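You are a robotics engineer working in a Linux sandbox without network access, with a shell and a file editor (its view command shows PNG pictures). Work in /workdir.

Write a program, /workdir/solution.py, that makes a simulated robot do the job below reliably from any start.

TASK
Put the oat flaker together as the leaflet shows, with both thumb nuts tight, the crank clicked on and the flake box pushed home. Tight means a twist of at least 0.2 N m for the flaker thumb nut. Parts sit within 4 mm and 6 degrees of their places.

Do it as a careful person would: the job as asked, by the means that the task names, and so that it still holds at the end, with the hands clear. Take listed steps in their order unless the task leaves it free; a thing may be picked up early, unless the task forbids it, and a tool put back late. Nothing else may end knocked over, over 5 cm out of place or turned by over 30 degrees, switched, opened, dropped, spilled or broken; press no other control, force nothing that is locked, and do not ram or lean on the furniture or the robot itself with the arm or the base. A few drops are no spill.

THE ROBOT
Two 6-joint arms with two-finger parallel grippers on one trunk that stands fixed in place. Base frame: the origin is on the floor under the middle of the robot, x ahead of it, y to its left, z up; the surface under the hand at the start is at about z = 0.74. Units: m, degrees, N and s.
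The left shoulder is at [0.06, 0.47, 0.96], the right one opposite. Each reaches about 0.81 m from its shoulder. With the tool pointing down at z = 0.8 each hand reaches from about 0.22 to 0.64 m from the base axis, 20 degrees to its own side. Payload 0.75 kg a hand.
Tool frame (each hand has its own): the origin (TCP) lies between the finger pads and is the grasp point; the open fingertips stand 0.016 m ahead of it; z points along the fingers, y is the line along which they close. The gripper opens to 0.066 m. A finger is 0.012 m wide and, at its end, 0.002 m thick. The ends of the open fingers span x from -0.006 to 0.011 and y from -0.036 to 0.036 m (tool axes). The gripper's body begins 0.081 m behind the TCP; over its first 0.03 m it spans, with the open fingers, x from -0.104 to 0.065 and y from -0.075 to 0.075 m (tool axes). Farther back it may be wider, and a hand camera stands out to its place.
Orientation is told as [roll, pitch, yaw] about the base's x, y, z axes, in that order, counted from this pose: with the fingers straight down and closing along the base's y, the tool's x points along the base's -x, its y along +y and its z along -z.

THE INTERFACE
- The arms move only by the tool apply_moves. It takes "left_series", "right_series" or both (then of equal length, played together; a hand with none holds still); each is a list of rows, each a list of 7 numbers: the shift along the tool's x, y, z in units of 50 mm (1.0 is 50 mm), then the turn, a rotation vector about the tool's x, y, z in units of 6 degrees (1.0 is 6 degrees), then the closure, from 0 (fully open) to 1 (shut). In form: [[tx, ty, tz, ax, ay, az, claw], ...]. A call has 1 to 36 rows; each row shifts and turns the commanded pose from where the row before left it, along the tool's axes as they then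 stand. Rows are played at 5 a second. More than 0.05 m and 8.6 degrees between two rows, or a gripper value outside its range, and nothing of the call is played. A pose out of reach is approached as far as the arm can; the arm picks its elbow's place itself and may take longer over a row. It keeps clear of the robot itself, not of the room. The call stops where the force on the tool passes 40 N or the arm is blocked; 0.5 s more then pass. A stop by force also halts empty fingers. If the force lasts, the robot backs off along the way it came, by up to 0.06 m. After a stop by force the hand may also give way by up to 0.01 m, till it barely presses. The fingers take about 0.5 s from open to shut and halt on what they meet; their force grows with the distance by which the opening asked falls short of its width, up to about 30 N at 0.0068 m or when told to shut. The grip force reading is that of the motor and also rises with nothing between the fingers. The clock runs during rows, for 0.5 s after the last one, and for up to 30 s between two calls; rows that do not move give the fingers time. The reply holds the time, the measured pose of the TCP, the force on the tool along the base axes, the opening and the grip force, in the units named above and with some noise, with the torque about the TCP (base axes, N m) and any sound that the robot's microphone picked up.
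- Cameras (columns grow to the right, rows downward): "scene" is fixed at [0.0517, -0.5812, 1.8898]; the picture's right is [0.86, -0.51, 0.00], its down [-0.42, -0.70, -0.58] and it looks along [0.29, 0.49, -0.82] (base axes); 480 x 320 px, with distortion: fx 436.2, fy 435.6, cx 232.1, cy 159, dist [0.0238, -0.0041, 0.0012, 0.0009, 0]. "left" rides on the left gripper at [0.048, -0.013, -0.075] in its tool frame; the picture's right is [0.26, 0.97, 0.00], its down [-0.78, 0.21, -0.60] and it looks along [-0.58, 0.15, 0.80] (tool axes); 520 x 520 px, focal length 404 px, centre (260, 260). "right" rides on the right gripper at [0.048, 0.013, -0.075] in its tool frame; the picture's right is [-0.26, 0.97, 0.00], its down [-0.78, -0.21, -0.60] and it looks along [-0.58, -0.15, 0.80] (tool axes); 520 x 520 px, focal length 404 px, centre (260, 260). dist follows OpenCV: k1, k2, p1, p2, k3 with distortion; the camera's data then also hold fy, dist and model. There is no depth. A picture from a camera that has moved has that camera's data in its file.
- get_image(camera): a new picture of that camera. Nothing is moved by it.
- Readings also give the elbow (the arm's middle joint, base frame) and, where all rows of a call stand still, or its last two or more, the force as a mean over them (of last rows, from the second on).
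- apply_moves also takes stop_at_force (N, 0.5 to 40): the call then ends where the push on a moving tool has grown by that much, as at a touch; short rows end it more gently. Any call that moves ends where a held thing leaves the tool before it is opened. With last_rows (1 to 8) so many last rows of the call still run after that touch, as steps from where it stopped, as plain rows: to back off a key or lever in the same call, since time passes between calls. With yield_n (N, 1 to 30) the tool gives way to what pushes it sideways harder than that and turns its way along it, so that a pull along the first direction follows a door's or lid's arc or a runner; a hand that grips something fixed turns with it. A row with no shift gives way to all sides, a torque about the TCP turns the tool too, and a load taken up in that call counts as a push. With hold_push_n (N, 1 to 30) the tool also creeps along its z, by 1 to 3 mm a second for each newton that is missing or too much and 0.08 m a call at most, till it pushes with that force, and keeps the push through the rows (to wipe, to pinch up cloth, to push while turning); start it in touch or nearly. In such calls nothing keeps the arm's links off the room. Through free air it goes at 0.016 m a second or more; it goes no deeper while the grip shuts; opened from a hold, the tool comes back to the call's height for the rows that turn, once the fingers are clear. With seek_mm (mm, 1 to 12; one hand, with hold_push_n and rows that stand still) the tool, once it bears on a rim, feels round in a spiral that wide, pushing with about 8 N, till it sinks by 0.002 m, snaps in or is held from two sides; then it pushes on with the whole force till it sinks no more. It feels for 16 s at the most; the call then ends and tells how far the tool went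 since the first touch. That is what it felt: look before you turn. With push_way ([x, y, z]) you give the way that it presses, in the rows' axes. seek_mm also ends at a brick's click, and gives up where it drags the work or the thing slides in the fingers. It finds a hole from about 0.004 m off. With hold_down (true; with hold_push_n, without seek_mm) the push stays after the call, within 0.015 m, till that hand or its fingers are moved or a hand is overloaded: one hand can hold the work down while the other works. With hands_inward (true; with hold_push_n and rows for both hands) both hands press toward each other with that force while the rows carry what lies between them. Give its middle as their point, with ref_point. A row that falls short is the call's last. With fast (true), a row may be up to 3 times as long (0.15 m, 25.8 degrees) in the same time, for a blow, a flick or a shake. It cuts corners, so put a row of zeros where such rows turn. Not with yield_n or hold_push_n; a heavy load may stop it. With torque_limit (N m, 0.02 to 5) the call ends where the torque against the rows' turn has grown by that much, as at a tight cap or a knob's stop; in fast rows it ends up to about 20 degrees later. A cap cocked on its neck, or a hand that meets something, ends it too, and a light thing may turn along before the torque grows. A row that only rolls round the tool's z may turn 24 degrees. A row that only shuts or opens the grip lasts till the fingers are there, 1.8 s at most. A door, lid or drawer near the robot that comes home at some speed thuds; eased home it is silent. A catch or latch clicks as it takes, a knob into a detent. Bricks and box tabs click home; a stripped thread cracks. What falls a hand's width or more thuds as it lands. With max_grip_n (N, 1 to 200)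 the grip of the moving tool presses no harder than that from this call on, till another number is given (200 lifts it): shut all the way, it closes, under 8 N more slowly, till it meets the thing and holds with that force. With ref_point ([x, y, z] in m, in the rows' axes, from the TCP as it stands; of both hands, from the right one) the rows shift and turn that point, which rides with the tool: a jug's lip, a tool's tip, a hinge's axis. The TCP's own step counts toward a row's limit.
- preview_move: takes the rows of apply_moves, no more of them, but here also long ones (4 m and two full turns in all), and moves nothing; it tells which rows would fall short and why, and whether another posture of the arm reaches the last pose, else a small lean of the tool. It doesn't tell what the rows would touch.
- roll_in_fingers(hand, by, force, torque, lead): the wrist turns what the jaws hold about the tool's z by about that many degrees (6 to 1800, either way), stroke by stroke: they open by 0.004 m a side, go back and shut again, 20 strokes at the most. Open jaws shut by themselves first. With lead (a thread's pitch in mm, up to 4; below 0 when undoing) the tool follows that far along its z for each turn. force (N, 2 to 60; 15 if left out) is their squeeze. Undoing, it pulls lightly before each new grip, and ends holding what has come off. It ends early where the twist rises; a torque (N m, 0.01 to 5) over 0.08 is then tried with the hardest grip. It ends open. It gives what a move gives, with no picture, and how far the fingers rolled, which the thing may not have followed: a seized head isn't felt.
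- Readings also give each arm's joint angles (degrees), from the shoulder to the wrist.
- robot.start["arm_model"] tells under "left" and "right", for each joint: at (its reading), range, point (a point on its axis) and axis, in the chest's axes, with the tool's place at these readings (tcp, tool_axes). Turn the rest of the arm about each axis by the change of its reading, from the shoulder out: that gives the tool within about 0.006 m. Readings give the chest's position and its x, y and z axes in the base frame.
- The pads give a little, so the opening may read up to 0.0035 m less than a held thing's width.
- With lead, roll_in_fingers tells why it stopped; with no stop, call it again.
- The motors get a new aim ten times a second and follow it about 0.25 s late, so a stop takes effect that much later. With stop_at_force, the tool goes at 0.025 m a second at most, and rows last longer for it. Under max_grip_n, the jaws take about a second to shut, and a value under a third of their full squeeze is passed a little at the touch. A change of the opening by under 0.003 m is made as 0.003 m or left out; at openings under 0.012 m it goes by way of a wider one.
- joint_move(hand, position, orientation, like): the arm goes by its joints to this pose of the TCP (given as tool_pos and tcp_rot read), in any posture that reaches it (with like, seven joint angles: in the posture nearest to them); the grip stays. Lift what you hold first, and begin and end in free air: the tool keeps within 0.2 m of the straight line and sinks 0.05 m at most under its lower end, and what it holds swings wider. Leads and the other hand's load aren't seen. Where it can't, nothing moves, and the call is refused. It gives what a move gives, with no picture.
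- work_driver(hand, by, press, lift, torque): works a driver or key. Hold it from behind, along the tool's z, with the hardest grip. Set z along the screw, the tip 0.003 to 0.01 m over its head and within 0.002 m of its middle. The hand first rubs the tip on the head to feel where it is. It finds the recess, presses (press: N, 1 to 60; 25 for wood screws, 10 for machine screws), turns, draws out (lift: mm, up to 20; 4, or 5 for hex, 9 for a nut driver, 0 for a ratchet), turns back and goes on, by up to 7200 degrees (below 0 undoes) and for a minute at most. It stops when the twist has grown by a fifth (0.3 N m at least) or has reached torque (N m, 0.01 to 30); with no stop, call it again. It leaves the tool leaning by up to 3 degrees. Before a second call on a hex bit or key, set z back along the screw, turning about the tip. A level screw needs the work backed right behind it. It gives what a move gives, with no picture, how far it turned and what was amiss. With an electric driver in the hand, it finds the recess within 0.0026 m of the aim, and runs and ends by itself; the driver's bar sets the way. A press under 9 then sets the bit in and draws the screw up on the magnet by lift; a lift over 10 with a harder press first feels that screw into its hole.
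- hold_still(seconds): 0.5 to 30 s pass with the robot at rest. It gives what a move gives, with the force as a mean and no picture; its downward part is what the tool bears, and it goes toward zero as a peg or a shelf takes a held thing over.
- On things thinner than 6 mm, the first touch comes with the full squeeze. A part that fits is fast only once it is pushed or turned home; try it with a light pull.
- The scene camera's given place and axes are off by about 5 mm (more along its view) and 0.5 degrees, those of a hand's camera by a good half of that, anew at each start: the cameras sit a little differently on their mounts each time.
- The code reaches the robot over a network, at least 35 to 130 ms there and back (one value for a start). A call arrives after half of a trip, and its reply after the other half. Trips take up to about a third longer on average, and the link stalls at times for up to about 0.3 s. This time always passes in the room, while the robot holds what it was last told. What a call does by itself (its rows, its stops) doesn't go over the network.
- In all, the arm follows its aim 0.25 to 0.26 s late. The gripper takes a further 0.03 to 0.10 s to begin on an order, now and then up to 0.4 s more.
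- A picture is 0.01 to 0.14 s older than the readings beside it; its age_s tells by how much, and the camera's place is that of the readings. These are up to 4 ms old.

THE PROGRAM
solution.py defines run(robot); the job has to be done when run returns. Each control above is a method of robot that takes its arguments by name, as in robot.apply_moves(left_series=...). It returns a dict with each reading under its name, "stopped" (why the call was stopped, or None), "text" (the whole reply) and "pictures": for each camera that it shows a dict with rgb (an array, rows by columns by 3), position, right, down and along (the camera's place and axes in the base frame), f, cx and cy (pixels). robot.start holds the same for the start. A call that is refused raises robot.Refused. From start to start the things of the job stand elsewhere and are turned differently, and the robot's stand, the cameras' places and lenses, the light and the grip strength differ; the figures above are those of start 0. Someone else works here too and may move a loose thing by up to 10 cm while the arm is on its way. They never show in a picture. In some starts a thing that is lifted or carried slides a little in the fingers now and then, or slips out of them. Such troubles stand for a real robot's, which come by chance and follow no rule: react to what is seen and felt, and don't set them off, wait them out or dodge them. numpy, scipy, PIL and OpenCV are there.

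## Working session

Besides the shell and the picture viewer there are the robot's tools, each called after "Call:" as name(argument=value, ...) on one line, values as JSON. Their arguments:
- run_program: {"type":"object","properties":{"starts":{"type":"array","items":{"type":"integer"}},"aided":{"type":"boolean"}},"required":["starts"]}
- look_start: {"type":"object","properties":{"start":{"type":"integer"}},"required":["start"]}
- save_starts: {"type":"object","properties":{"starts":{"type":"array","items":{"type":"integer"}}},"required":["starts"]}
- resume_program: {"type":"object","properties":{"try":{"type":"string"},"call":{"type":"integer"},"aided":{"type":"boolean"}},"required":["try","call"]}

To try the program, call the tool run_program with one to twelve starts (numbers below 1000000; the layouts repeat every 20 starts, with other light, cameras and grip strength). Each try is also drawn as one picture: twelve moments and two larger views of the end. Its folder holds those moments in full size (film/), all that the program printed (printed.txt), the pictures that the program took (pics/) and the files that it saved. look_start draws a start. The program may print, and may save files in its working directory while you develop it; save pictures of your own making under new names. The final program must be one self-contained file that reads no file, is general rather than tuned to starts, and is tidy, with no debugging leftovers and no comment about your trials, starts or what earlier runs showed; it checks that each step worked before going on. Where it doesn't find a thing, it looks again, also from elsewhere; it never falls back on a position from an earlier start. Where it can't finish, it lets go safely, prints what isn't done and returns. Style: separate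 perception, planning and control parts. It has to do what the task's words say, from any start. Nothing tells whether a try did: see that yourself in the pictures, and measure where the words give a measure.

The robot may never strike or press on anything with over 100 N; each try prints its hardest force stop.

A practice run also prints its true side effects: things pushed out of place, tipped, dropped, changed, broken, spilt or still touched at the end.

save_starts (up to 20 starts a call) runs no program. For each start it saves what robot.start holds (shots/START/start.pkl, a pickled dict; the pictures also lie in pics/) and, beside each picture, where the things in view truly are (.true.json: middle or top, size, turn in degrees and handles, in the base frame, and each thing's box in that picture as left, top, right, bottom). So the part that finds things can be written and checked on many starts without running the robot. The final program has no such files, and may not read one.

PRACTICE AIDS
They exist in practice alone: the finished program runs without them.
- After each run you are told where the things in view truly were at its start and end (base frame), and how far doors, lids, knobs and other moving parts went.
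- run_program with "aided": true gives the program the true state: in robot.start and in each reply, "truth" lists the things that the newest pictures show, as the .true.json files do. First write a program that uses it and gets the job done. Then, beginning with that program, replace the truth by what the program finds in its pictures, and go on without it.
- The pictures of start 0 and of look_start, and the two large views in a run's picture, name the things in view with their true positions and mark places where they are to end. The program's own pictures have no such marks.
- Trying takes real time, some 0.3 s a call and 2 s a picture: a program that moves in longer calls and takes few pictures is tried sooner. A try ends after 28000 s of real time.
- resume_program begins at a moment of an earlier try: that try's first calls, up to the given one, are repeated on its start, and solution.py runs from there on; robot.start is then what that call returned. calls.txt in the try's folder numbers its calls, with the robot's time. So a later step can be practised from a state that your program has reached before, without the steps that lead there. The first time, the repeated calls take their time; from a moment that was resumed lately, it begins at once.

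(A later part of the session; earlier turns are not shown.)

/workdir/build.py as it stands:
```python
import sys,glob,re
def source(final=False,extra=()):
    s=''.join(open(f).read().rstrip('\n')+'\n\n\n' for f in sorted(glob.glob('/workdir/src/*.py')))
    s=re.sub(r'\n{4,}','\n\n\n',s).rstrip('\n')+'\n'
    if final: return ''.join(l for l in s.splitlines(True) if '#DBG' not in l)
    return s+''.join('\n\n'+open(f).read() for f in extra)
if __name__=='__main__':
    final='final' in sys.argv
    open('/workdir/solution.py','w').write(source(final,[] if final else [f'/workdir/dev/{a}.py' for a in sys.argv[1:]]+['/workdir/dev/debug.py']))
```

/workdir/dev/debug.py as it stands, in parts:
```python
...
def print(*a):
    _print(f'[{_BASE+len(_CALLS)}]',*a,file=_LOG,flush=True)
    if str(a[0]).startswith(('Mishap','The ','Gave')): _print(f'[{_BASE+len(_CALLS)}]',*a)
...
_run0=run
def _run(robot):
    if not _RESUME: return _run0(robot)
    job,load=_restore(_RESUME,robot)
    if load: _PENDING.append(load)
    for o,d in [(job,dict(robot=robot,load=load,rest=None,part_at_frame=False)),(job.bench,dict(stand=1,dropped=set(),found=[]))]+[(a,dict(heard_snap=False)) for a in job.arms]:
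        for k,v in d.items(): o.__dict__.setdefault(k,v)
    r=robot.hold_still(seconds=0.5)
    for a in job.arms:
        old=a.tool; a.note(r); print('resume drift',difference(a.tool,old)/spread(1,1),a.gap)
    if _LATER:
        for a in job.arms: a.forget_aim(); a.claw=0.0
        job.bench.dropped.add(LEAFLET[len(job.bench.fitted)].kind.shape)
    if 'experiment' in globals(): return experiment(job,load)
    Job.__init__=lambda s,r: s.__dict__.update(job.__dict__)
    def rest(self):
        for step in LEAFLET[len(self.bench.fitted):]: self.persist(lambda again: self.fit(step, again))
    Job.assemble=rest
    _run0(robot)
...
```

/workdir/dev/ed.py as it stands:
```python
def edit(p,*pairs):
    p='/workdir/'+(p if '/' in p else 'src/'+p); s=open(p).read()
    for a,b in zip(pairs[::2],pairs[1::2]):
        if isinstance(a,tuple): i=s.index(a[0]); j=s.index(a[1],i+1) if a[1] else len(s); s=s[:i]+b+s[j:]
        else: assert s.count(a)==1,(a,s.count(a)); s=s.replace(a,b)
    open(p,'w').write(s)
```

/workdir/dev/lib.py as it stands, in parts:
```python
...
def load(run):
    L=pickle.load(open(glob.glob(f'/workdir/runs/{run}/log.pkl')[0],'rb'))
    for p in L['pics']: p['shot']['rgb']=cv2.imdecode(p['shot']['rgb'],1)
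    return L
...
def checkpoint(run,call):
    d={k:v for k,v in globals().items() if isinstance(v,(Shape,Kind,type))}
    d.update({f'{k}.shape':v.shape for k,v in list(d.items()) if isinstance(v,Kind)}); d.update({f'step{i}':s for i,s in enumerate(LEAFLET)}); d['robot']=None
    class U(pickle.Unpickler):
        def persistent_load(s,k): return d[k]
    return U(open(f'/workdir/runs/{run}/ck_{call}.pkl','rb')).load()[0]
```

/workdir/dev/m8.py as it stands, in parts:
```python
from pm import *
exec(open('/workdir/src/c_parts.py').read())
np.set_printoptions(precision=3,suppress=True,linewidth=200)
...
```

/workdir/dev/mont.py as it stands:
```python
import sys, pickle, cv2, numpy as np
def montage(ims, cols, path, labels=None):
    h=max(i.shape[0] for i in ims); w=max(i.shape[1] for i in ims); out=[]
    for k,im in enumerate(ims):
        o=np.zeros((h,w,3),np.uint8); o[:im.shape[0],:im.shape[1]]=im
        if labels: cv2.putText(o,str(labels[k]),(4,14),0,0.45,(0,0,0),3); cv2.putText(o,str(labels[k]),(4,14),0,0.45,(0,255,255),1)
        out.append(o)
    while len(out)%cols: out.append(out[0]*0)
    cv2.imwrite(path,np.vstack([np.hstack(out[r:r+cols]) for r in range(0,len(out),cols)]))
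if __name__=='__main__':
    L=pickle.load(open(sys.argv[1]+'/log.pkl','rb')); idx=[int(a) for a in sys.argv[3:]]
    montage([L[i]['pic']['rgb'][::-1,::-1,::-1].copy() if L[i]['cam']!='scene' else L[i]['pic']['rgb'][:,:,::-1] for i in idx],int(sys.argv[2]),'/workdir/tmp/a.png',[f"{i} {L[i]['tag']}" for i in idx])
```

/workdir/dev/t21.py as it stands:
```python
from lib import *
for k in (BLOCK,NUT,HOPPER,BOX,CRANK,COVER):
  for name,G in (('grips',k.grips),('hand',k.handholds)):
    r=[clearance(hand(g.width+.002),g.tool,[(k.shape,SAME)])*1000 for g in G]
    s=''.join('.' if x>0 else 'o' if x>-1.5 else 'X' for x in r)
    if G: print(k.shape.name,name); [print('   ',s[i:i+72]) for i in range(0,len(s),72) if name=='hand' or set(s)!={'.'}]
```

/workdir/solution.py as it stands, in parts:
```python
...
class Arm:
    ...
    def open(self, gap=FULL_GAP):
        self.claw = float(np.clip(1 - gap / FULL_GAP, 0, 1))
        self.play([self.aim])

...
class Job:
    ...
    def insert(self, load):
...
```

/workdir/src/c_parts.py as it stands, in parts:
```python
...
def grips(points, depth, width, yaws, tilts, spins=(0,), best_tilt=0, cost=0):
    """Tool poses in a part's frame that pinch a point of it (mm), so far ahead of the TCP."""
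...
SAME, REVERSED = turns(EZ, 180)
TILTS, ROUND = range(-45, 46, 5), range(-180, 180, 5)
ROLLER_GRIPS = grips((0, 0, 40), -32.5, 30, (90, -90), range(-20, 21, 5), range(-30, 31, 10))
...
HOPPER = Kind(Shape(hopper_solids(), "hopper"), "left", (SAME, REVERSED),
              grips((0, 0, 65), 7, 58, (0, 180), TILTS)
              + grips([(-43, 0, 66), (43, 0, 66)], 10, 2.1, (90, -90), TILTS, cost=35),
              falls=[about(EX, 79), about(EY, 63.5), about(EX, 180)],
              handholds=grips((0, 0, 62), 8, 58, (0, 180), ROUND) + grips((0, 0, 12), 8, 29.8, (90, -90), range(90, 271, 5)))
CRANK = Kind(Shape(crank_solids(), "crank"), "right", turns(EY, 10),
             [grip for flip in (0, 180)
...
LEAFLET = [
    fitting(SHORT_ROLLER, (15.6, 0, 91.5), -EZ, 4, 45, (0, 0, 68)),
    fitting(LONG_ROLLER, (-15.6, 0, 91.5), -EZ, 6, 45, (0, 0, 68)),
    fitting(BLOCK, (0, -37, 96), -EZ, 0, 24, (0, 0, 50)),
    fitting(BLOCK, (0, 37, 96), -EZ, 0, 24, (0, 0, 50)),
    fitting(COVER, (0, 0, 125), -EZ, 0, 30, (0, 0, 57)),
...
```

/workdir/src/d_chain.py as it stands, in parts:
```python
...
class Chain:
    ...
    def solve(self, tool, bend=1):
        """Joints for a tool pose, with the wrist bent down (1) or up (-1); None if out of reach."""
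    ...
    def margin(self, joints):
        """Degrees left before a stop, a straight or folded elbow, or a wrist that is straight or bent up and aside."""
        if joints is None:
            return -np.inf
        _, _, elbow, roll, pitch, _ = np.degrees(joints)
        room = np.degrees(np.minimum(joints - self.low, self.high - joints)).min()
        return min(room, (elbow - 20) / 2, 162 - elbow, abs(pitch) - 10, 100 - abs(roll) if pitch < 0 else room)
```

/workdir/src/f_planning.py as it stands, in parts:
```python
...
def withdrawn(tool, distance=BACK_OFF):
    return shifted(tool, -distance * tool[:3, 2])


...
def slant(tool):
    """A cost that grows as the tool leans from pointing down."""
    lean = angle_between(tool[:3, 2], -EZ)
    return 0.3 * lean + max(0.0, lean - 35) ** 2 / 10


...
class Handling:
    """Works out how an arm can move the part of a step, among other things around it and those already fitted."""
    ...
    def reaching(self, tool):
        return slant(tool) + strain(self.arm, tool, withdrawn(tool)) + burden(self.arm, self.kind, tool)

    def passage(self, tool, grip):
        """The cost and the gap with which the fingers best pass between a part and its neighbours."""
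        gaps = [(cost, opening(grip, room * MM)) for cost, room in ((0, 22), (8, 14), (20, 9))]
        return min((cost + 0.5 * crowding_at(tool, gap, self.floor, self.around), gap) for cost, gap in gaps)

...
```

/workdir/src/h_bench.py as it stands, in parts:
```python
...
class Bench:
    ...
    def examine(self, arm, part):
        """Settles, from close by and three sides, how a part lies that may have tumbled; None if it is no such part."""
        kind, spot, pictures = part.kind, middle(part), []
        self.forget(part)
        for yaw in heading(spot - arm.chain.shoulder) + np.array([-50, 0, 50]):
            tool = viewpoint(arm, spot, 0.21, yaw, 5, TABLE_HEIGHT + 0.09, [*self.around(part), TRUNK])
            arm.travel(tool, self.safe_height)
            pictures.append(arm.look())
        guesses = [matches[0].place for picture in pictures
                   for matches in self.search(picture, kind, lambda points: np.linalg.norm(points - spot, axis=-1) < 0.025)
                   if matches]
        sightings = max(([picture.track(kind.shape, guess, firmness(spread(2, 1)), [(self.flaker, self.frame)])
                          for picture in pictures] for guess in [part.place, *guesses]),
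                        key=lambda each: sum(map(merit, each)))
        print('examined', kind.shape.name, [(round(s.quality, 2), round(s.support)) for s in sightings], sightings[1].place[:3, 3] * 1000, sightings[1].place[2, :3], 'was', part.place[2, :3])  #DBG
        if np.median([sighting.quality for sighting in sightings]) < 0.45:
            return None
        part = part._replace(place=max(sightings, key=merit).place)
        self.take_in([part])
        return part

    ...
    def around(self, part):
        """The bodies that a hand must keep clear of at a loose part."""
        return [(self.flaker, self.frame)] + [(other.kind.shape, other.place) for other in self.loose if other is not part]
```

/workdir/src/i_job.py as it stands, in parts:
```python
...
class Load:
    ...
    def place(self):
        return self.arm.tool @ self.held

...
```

View /workdir/tmp/a.jpg

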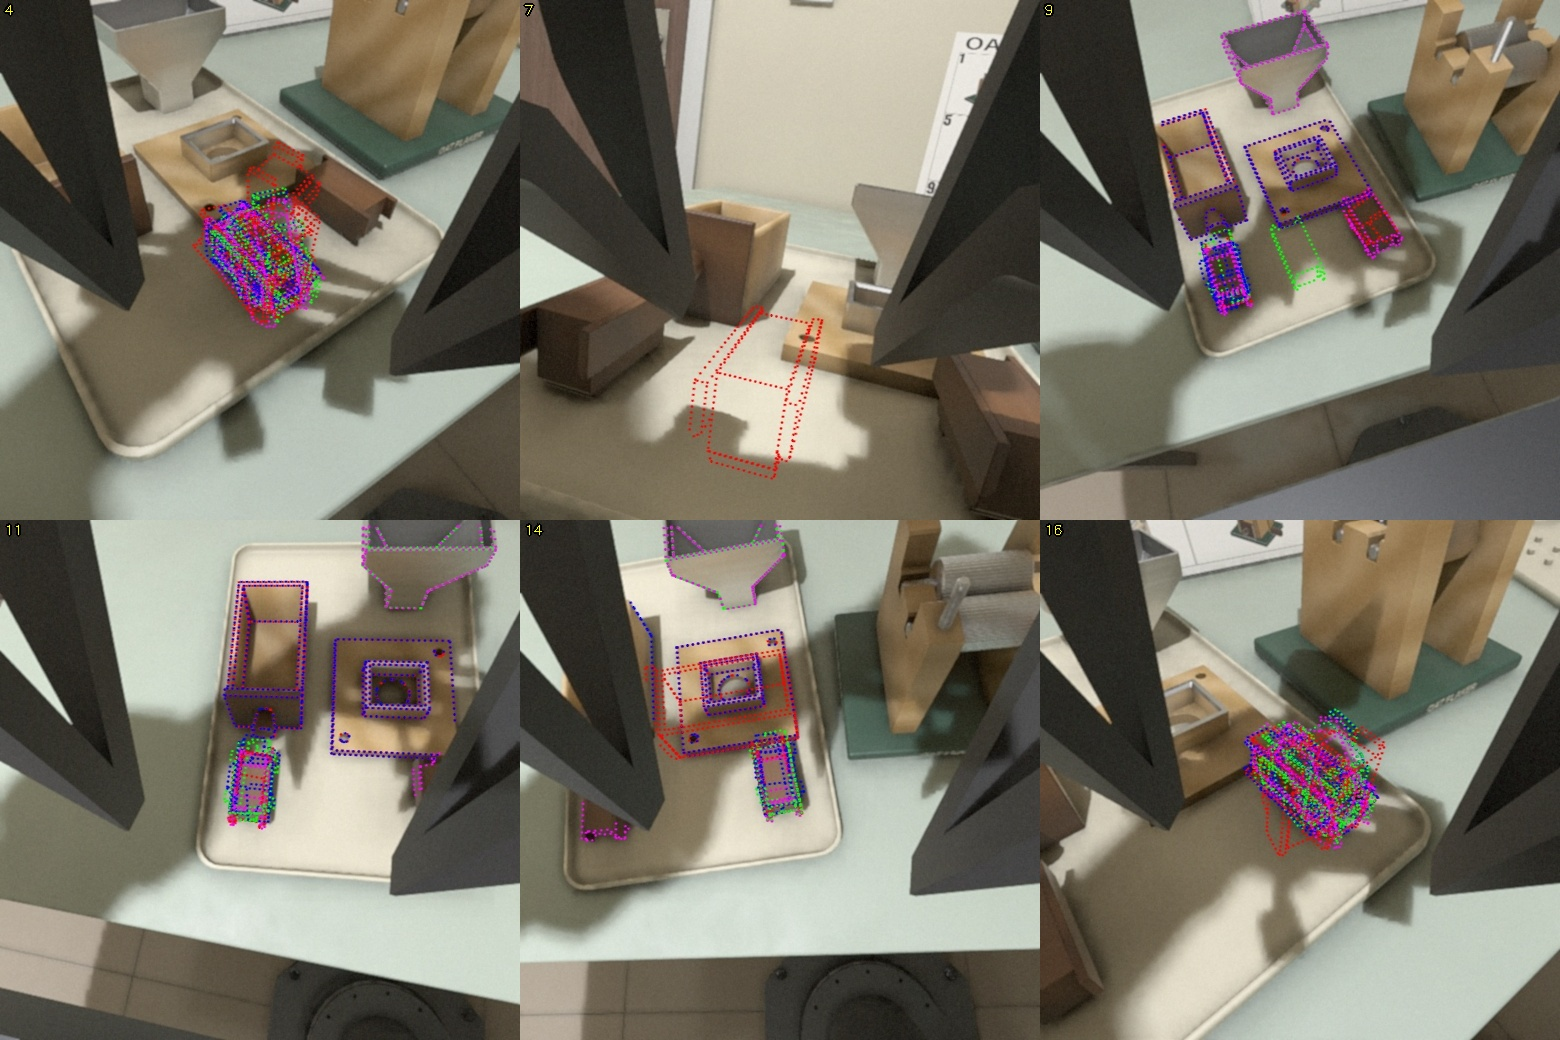

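```bash
cd /workdir && python - <<'EOF'
from dev.ed import edit
edit('h_bench.py','for sighting in sightings]) < 0.45:','for sighting in sightings]) < 0.37:')
edit('dev/debug.py','''def _run(robot):
''','''_CASES=[]
def _run(robot):
    global _RESUME,_BASE,_LATER
    if _CASES: _,_LATER,_BASE,_RESUME=min(_CASES,key=lambda c: np.abs(np.r_[robot.start['left_joint angles'],robot.start['right_joint angles']]-c[0]).sum())
''')
EOF
cat > dev/res.py <<'EOF'
# res.py RUN:CK[:CALL],RUN:CK[:CALL].. [devfile..]  (CALL later than the checkpoint: the part of that step counts as dropped)
import sys,glob,base64,zlib,pickle
sys.path.insert(0,'/workdir'); from build import source
s=source(False,[f'/workdir/dev/{a}.py' for a in sys.argv[2:]]+['/workdir/dev/debug.py'])+'\nimport base64,zlib\n'
for case in sys.argv[1].split(','):
    run,ck,*later=case.split(':'); call=int((later or [ck])[0])
    calls=pickle.load(open(f'/workdir/runs/{run}/log.pkl','rb'))['calls']
    base=int(open(f'/workdir/runs/{run}/trace.txt').readline()[1:].split(']')[0])-1 if 'resume' in open(f'/workdir/runs/{run}/trace.txt').readline() else 0
    r=calls[call-base-1][2]
    if 'left_joint angles' not in r: r=calls[call-base-2][2]
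    s+=f"_CASES.append(({list(r['left_joint angles'])+list(r['right_joint angles'])},{bool(later)},{call},zlib.decompress(base64.b64decode({base64.b64encode(zlib.compress(open(f'/workdir/runs/{run}/ck_{ck}.pkl','rb').read()))!r}))))\n"
open('/workdir/solution.py','w').write(s); print(len(s))
EOF
python dev/res.py 032_start35:606,032_start29:896:922,032_start29:293:312,032_start35:287 one
```

```text
Traceback (most recent call last):
  File "/workdir/dev/res.py", line 11, in <module>
    s+=f"_CASES.append(({list(r['left_joint angles'])+list(r['right_joint angles'])},{bool(later)},{call},zlib.decompress(base64.b64decode({base64.b64encode(zlib.compress(open(f'/workdir/runs/{run}/ck_{ck}.pkl','rb').read()))!r}))))\n"
                              ~^^^^^^^^^^^^^^^^^^^^^
KeyError: 'left_joint angles'
```

```bash
cd /workdir && python - <<'EOF'
from dev.ed import edit
edit('dev/debug.py','''    if _CASES: _,_LATER,_BASE,_RESUME=min(_CASES,key=lambda c: np.abs(np.r_[robot.start['left_joint angles'],robot.start['right_joint angles']]-c[0]).sum())
''','''    if _CASES:
        r=robot.hold_still(seconds=0.5); _,_LATER,_BASE,_RESUME=min(_CASES,key=lambda c: abs(r['t']-c[0]))
''','''    r=robot.hold_still(seconds=0.5)
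    for a''','''    for a''')
edit('dev/res.py',('    r=calls[call','open(\'/workdir/sol'),'''    t=[c[2]['t'] for c in calls[:call-base] if 't' in c[2]][-1]; print(case,t)
    s+=f"_CASES.append(({t},{bool(later)},{call},zlib.decompress(base64.b64decode({base64.b64encode(zlib.compress(open(f'/workdir/runs/{run}/ck_{ck}.pkl','rb').read()))!r}))))\\n"
''')
EOF
python dev/res.py 032_start35:606,032_start29:896:922,032_start29:293:312,032_start35:287 one
```

```text
032_start35:606 1113.8
032_start29:896:922 1740.5
032_start29:293:312 515.2
032_start35:287 474.8
295532
```

Call:
resume_program(try="032_start35", call=606)

```text
start 35: the program ran to its end; ended at 1650 s after 248 calls; force stops 0; side effects: none; picture: runs/034_start35/film.png
truly, at the start (base frame, m): short-axle roller middle [0.551, -0.14, 0.759], turned -147.0 degrees; long-axle roller middle [0.484, -0.144, 0.759], turned 147.0 degrees; bearing block middle [0.338, 0.341, 0.758], turned -90.0 degrees; bearing block middle [0.338, 0.406, 0.758], turned -90.0 degrees; flaker cover middle [0.433, 0.363, 0.755], turned -90.0 degrees; hopper middle [0.538, 0.352, 0.78], turned 0.0 degrees; flake box middle [0.446, 0.461, 0.77], turned -90.0 degrees; flaker thumb nut middle [0.373, -0.2, 0.757], turned -100.0 degrees; flaker thumb nut middle [0.319, -0.191, 0.757], turned -100.0 degrees; crank middle [0.378, -0.127, 0.755], turned 170.0 degrees; oat flaker frame middle [0.475, 0.13, 0.817], turned -90.0 degrees; flaker fittings tray middle [0.437, -0.151, 0.745], turned -100.0 degrees; flaker parts tray middle [0.438, 0.401, 0.745], turned -90.0 degrees; flaker leaflet middle [0.731, 0.149, 0.873], turned -86.0 degrees
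truly, at the end (base frame, m): short-axle roller middle [0.448, 0.057, 0.832], turned 110.0 degrees; long-axle roller middle [0.417, 0.042, 0.832], turned 0.0 degrees; bearing block middle [0.433, 0.021, 0.851], turned -90.0 degrees; flaker cover middle [0.433, 0.058, 0.876], turned -90.0 degrees; hopper middle [0.533, 0.34, 0.78], turned 4.0 degrees; flake box middle [0.441, 0.46, 0.775], turned -101.0 degrees; flaker thumb nut middle [0.393, 0.095, 0.886], turned 3.0 degrees; flaker thumb nut middle [0.471, 0.021, 0.886], turned -175.0 degrees; crank middle [0.383, -0.124, 0.755], turned 169.0 degrees; flaker parts tray middle [0.427, 0.379, 0.745], turned -85.0 degrees; brown gift box lid flap middle [0.415, -0.489, 0.741], turned to 0.0 degrees (shut 90.0, open 0.0); brown gift box left lid wing middle [0.315, -0.582, 0.741], turned to 0.0 degrees (shut 90.0, open 0.0); brown gift box lid middle [0.415, -0.585, 0.741], turned to 0.0 degrees (shut 90.0, open 0.0); brown gift box right lid wing middle [0.516, -0.582, 0.741], turned to 0.0 degrees (shut 90.0, open 0.0); brown gift box back wall middle [0.415, -0.686, 0.741], turned to -0.0 degrees (shut 90.0, open 0.0); flaker fittings tray middle [0.441, -0.149, 0.745], turned -100.0 degrees
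truly, parts that move: brown gift box lid flap turns from 90 (shut) to 0 (open) degrees: 0 at the start, 0 to 0 on the way, 0 at the end; brown gift box left lid wing turns from 90 (shut) to 0 (open) degrees: 0 at the start, 0 to 0 on the way, 0 at the end; brown gift box lid turns from 90 (shut) to 0 (open) degrees: 0 at the start, 0 to 0 on the way, 0 at the end; brown gift box right lid wing turns from 90 (shut) to 0 (open) degrees: 0 at the start, 0 to 0 on the way, 0 at the end; brown gift box back wall turns from 90 (shut) to 0 (open) degrees: -0 at the start, -0 to -0 on the way, -0 at the end
real 657s cpu 66s pics 37
```

Call:
resume_program(try="032_start29", call=922)

```text
start 29: the program ran to its end; ended at 2101 s after 153 calls; force stops 0; side effects: none; picture: runs/035_start29/film.png
truly, at the start (base frame, m): short-axle roller middle [0.641, -0.31, 0.759], turned -154.0 degrees; long-axle roller middle [0.574, -0.307, 0.759], turned 141.0 degrees; bearing block middle [0.425, 0.156, 0.758], turned -90.0 degrees; bearing block middle [0.425, 0.221, 0.758], turned -90.0 degrees; flaker cover middle [0.52, 0.178, 0.755], turned -90.0 degrees; hopper middle [0.625, 0.165, 0.78], turned 0.0 degrees; flake box middle [0.533, 0.276, 0.77], turned -90.0 degrees; flaker thumb nut middle [0.457, -0.351, 0.757], turned -106.0 degrees; flaker thumb nut middle [0.404, -0.336, 0.757], turned -106.0 degrees; crank middle [0.47, -0.279, 0.755], turned 164.0 degrees; oat flaker frame middle [0.575, -0.02, 0.817], turned -90.0 degrees; flaker parts tray middle [0.525, 0.216, 0.745], turned -90.0 degrees; flaker fittings tray middle [0.527, -0.309, 0.745], turned -106.0 degrees
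truly, at the end (base frame, m): short-axle roller middle [0.462, 0.017, 0.832], turned -176.0 degrees; long-axle roller middle [0.432, 0.0, 0.832], turned 4.0 degrees; bearing block middle [0.445, 0.053, 0.851], turned -86.0 degrees; flaker cover middle [0.446, 0.017, 0.876], turned -86.0 degrees; hopper middle [0.626, 0.103, 0.772], turned 0.0 degrees; flake box middle [0.533, 0.276, 0.77], turned -90.0 degrees; flaker thumb nut middle [0.405, 0.052, 0.886], turned 59.0 degrees; flaker thumb nut middle [0.488, -0.017, 0.886], turned 149.0 degrees; crank middle [0.475, -0.279, 0.755], turned 167.0 degrees; flaker parts tray middle [0.525, 0.216, 0.745], turned -90.0 degrees; oat flaker frame middle [0.447, 0.017, 0.817], turned -86.0 degrees; flaker leaflet middle [0.841, -0.002, 0.873], turned -88.0 degrees; flaker fittings tray middle [0.528, -0.309, 0.745], turned -106.0 degrees; brown gift box lid flap middle [0.515, -0.639, 0.741], turned to 0.0 degrees (shut 90.0, open 0.0); brown gift box left lid wing middle [0.415, -0.732, 0.741], turned to 0.0 degrees (shut 90.0, open 0.0); brown gift box lid middle [0.515, -0.735, 0.741], turned to 0.0 degrees (shut 90.0, open 0.0)
truly, parts that move: brown gift box lid flap turns from 90 (shut) to 0 (open) degrees: 0 at the start, 0 to 0 on the way, 0 at the end; brown gift box left lid wing turns from 90 (shut) to 0 (open) degrees: 0 at the start, 0 to 0 on the way, 0 at the end; brown gift box lid turns from 90 (shut) to 0 (open) degrees: 0 at the start, 0 to 0 on the way, 0 at the end; brown gift box right lid wing turns from 90 (shut) to 0 (open) degrees: 0 at the start, 0 to 0 on the way, 0 at the end; brown gift box left back ear turns from 90 (shut) to 0 (open) degrees: 0 at the start, 0 to 0 on the way, 0 at the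 end
[940] Mishap: no way to hold the hopper was found.
[959] Mishap: no way to hold the hopper was found.
[978] Mishap: no way to hold the hopper was found.
[997] Mishap: no way to hold the hopper was found.
[1016] Mishap: no way to hold the hopper was found.
[1036] Mishap: no way to hold the hopper was found.
[1055] Mishap: no way to hold the hopper was found.
[1075] Mishap: no way to hold the hopper was found.
<run_path>.Trouble: no way to hold the hopper was found
real 362s cpu 115s pics 40
```

Call:
resume_program(try="032_start29", call=312)

```text
start 29: the program ran to its end; ended at 647 s after 67 calls; force stops 0; side effects: none; picture: runs/036_start29/film.png
truly, at the start (base frame, m): short-axle roller middle [0.641, -0.31, 0.759], turned -154.0 degrees; long-axle roller middle [0.574, -0.307, 0.759], turned 141.0 degrees; bearing block middle [0.425, 0.156, 0.758], turned -90.0 degrees; bearing block middle [0.425, 0.221, 0.758], turned -90.0 degrees; flaker cover middle [0.52, 0.178, 0.755], turned -90.0 degrees; hopper middle [0.625, 0.165, 0.78], turned 0.0 degrees; flake box middle [0.533, 0.276, 0.77], turned -90.0 degrees; flaker thumb nut middle [0.457, -0.351, 0.757], turned -106.0 degrees; flaker thumb nut middle [0.404, -0.336, 0.757], turned -106.0 degrees; crank middle [0.47, -0.279, 0.755], turned 164.0 degrees; oat flaker frame middle [0.575, -0.02, 0.817], turned -90.0 degrees; flaker parts tray middle [0.525, 0.216, 0.745], turned -90.0 degrees; flaker fittings tray middle [0.527, -0.309, 0.745], turned -106.0 degrees
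truly, at the end (base frame, m): short-axle roller middle [0.46, 0.021, 0.832], turned -174.0 degrees; long-axle roller middle [0.43, 0.003, 0.832], turned 5.0 degrees; bearing block middle [0.441, 0.057, 0.851], turned 96.0 degrees; bearing block middle [0.447, -0.016, 0.851], turned -84.0 degrees; flaker cover middle [0.52, 0.178, 0.755], turned -90.0 degrees; hopper middle [0.625, 0.165, 0.78], turned 0.0 degrees; flake box middle [0.533, 0.276, 0.77], turned -90.0 degrees; flaker thumb nut middle [0.456, -0.351, 0.757], turned -106.0 degrees; flaker thumb nut middle [0.403, -0.336, 0.757], turned -106.0 degrees; crank middle [0.469, -0.279, 0.755], turned 164.0 degrees; flaker fittings tray middle [0.525, -0.309, 0.745], turned -106.0 degrees; flaker parts tray middle [0.525, 0.216, 0.745], turned -90.0 degrees; brown gift box lid flap middle [0.515, -0.639, 0.741], turned to 0.0 degrees (shut 90.0, open 0.0); brown gift box left lid wing middle [0.415, -0.732, 0.741], turned to 0.0 degrees (shut 90.0, open 0.0); brown gift box lid middle [0.515, -0.735, 0.741], turned to 0.0 degrees (shut 90.0, open 0.0)
truly, parts that move: brown gift box lid flap turns from 90 (shut) to 0 (open) degrees: 0 at the start, 0 to 0 on the way, 0 at the end; brown gift box left lid wing turns from 90 (shut) to 0 (open) degrees: 0 at the start, 0 to 0 on the way, 0 at the end; brown gift box lid turns from 90 (shut) to 0 (open) degrees: 0 at the start, 0 to 0 on the way, 0 at the end; brown gift box right lid wing turns from 90 (shut) to 0 (open) degrees: 0 at the start, 0 to 0 on the way, 0 at the end; brown gift box left back ear turns from 90 (shut) to 0 (open) degrees: 0 at the start, 0 to 0 on the way, 0 at the end
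real 125s cpu 23s pics 16
```

```bash
cd /workdir; grep -E "examined|direct|plan " runs/034_start35/trace.txt runs/036_start29/trace.txt | sed 's/np.float64//g' | cut -d: -f2- | cut -c1-200; grep -E "examined|direct|plan " runs/035_start29/trace.txt | sed 's/np.float64//g' | head -3 | cut -c1-200; cd dev; cat > t22.py <<'EOF'
from lib import *
job=checkpoint('032_start29',896); b=job.bench
L=load('035_start29'); f=[f for f in L['pics'][1]['fits'] if f['name']=='hopper' and f['result']]; place=max(f,key=lambda f:f['result'][3])['result'][0]
print(place)
me=[p for p in b.loose if p.kind is HOPPER][0]
for arm in job.arms:
    H=Handling(arm,LEAFLET[7],b.around(me),b.frame,b.fitted)
    rows=[]
    for i,g in enumerate([*HOPPER.grips,*HOPPER.handholds]):
        t=place@g.tool
        if slant(t)<200: rows.append((round(H.reaching(t),0),round(g.width*1000),t[:3,2].round(2),round(t[2,1],2),round(arm.margin(t,withdrawn(t)),1),round(H.passage(t,g)[0])))
    for r in sorted(rows,key=lambda r:r[0])[:5]: print(arm.side,r)
EOF
python t22.py
```

```text
[623] examined thumb nut [((0.79), 49), ((0.62), 39), ((0.69), 49)] [ 324.81 -185.42  758.93] [ 0.    1.   -0.01] was [-0.    0.98  0.19]
[623]   direct right 300 righting 292
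[623] plan thumb nut cost 270 width 26 gap 40 pick z [-0.05  0.33 -0.94] x98 m20 put z [-0.33 -0.05 -0.94] x-172 m28 RELAY [ 387. -197.  758.] -82
[661] examined thumb nut [((0.68), 45), ((0.71), 47), ((0.78), 49)] [ 391.22 -195.44  753.35] [0.01 0.96 0.27] was [0.01 0.96 0.27]
[661]   direct right 163 righting 137
[661] plan thumb nut cost 137 width 26 gap 48 pick z [ 0.63  0.08 -0.77] x-172 m18 put z [-0.    0.57 -0.82] x90 m15 RELAY [ 550. -139.  744.] -180
[703] examined thumb nut [((0.75), 50), ((0.7), 49), ((0.77), 48)] [ 545.8  -139.67  744.05] [-0.02 -0.03  1.  ] was [ 0.   -0.01  1.  ]
[703]   direct right 43 righting 43
[703] plan thumb nut cost 43 width 26 gap 48 pick z [ 0.08  0.47 -0.88] x-100 m19 put z [ 0.43  0.25 -0.87] x-150 m12 
[330] examined bearing block [((0.67), 108), ((0.64), 88), ((0.56), 71)] [430.1  144.25 744.41] [0.   0.01 1.  ] was [-0.02  1.   -0.05]
[330]   direct left -4 righting -4
[330] plan bearing block cost -4 width 25 gap 47 pick z [-0.01 -0.   -1.  ] x-9 m26 put z [ 0.  0. -1.] x-174 m11 
[940] examined hopper [((0.66), 207), ((0.74), 206), ((0.72), 202)] [621.3 134.3 756.1] [-0.92  0.01  0.4 ] was [-0.92  0.01  0.4 ]
[940]   direct left 300 righting 300
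[940]   direct right 300 righting 300
[[ 0.02  1.    0.01  0.62]
 [-0.4   0.01 -0.92  0.13]
 [-0.92  0.01  0.4   0.76]
 [ 0.    0.    0.    1.  ]]
left (np.float64(inf), 58, array([-0.01,  0.97, -0.24]), np.float64(0.01), -inf, 3014)
left (np.float64(inf), 58, array([-0.01,  0.95, -0.32]), np.float64(0.01), -inf, 1824)
left (np.float64(inf), 58, array([-0.01,  0.92, -0.4 ]), np.float64(0.01), -inf, 890)
left (np.float64(inf), 58, array([-0.01,  0.88, -0.48]), np.float64(0.01), -inf, 268)
left (np.float64(inf), 58, array([-0.01,  0.83, -0.55]), np.float64(0.01), -inf, 6)
right (np.float64(inf), 58, array([-0.01,  0.97, -0.24]), np.float64(0.01), -inf, 3014)
right (np.float64(inf), 58, array([-0.01,  0.95, -0.32]), np.float64(0.01), -inf, 1824)
right (np.float64(inf), 58, array([-0.01,  0.92, -0.4 ]), np.float64(0.01), -inf, 890)
right (np.float64(inf), 58, array([-0.01,  0.88, -0.48]), np.float64(0.01), -inf, 268)
right (np.float64(inf), 58, array([-0.01,  0.83, -0.55]), np.float64(0.01), -inf, 6)
```

```bash
cd /workdir && python - <<'EOF'
from dev.ed import edit
edit('c_parts.py','''              handholds=grips((0, 0, 62), 8, 58, (0, 180), ROUND) + grips((0, 0, 12), 8, 29.8, (90, -90), range(90, 271, 5)))''',
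'''              handholds=grips((0, 0, 62), 8, 58, (0, 180), ROUND)
              + grips((0, 0, 12), 8, 29.8, (90, -90), FROM_BELOW) + grips((0, 0, 12), 8, 35, (0, 180), FROM_BELOW))''',
'TILTS, ROUND = range(-45, 46, 5), range(-180, 180, 5)','TILTS, ROUND, FROM_BELOW = range(-45, 46, 5), range(-180, 180, 5), range(90, 271, 5)')
EOF
cd dev; python t21.py | grep -A6 "hopper hand"; python t22.py | sed 's/np.float64//g' | grep left
```

```text
hopper hand
    ........................................................................
    ........................................................................
    ........................................................................
    ........................................................................
    ....
flake box grips
left ((inf), 58, array([-0.01,  0.97, -0.24]), (0.01), -inf, 3014)
left ((inf), 58, array([-0.01,  0.95, -0.32]), (0.01), -inf, 1824)
left ((inf), 58, array([-0.01,  0.92, -0.4 ]), (0.01), -inf, 890)
left ((inf), 58, array([-0.01,  0.88, -0.48]), (0.01), -inf, 268)
left ((inf), 58, array([-0.01,  0.83, -0.55]), (0.01), -inf, 6)
```

```bash
cd /workdir/dev; cat >> t22.py <<'EOF'
arm=job.left; print(arm.chain.shoulder,arm.chain.lengths,np.degrees(arm.chain.low),np.degrees(arm.chain.high))
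for g in HOPPER.handholds:
    t=place@g.tool
    if t[2,2]<-.6 and t[1,2]<.1:
        w=t[:3,3]-arm.chain.lengths[2]*t[:3,2]-arm.chain.shoulder; j=arm.chain.solve(t)
        print(round(g.width*1000),t[:3,2],t[:3,0],round(np.linalg.norm(w),3),None if j is None else np.degrees(j).round())
EOF
python t22.py | tail -n +15 | awk 'NR==1||NR%2==0' | head -24
```

```text
[0.06 0.47 0.96] [0.31 0.3  0.2 ] [-174.99 -182.77   -9.23 -174.97 -105.03 -175.04] [175.01  -8.77 166.77 175.03 125.97 174.96]
58 [ 0.01  0.02 -1.  ] [-0.02  1.    0.02] 0.687 None
58 [ 0.01 -0.15 -0.99] [-0.01  0.99 -0.15] 0.666 None
58 [ 0.01 -0.32 -0.95] [-0.01  0.95 -0.32] 0.647 None
58 [ 0.02 -0.48 -0.88] [-0.01  0.88 -0.48] 0.63 None
58 [ 0.02 -0.62 -0.78] [-0.01  0.78 -0.62] 0.617 None
58 [ 0.02 -0.75 -0.66] [-0.    0.66 -0.75] 0.607 None
58 [ 0.02 -0.69 -0.72] [ 0.   -0.72  0.69] 0.61 None
58 [ 0.02 -0.55 -0.83] [ 0.01 -0.83  0.55] 0.621 None
58 [ 0.02 -0.4  -0.92] [ 0.01 -0.92  0.4 ] 0.636 None
58 [ 0.01 -0.24 -0.97] [ 0.01 -0.97  0.24] 0.654 None
58 [ 0.01 -0.06 -1.  ] [ 0.01 -1.    0.06] 0.674 None
35 [ 0.02 -0.4  -0.92] [-0.01  0.92 -0.4 ] 0.617 None
35 [ 0.02 -0.55 -0.83] [-0.01  0.83 -0.55] 0.604 [-22.  -2.   9. -35.  69.  71.]
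35 [ 0.02 -0.69 -0.72] [-0.    0.72 -0.69] 0.595 [-19.  -6.  22. -48.  62.  83.]
35 [ 0.02 -0.75 -0.66] [ 0.   -0.66  0.75] 0.591 [-18.  -7.  26. -55.  61. -90.]
35 [ 0.02 -0.62 -0.78] [ 0.01 -0.78  0.62] 0.598 [ -20.   -6.   19.  -42.   64. -101.]
35 [ 0.02 -0.48 -0.88] [ 0.01 -0.88  0.48] 0.608 None
```

```bash
cd /workdir && python build.py && python -c "import ast;ast.parse(open('solution.py').read())"
```

```text
(no output)
```

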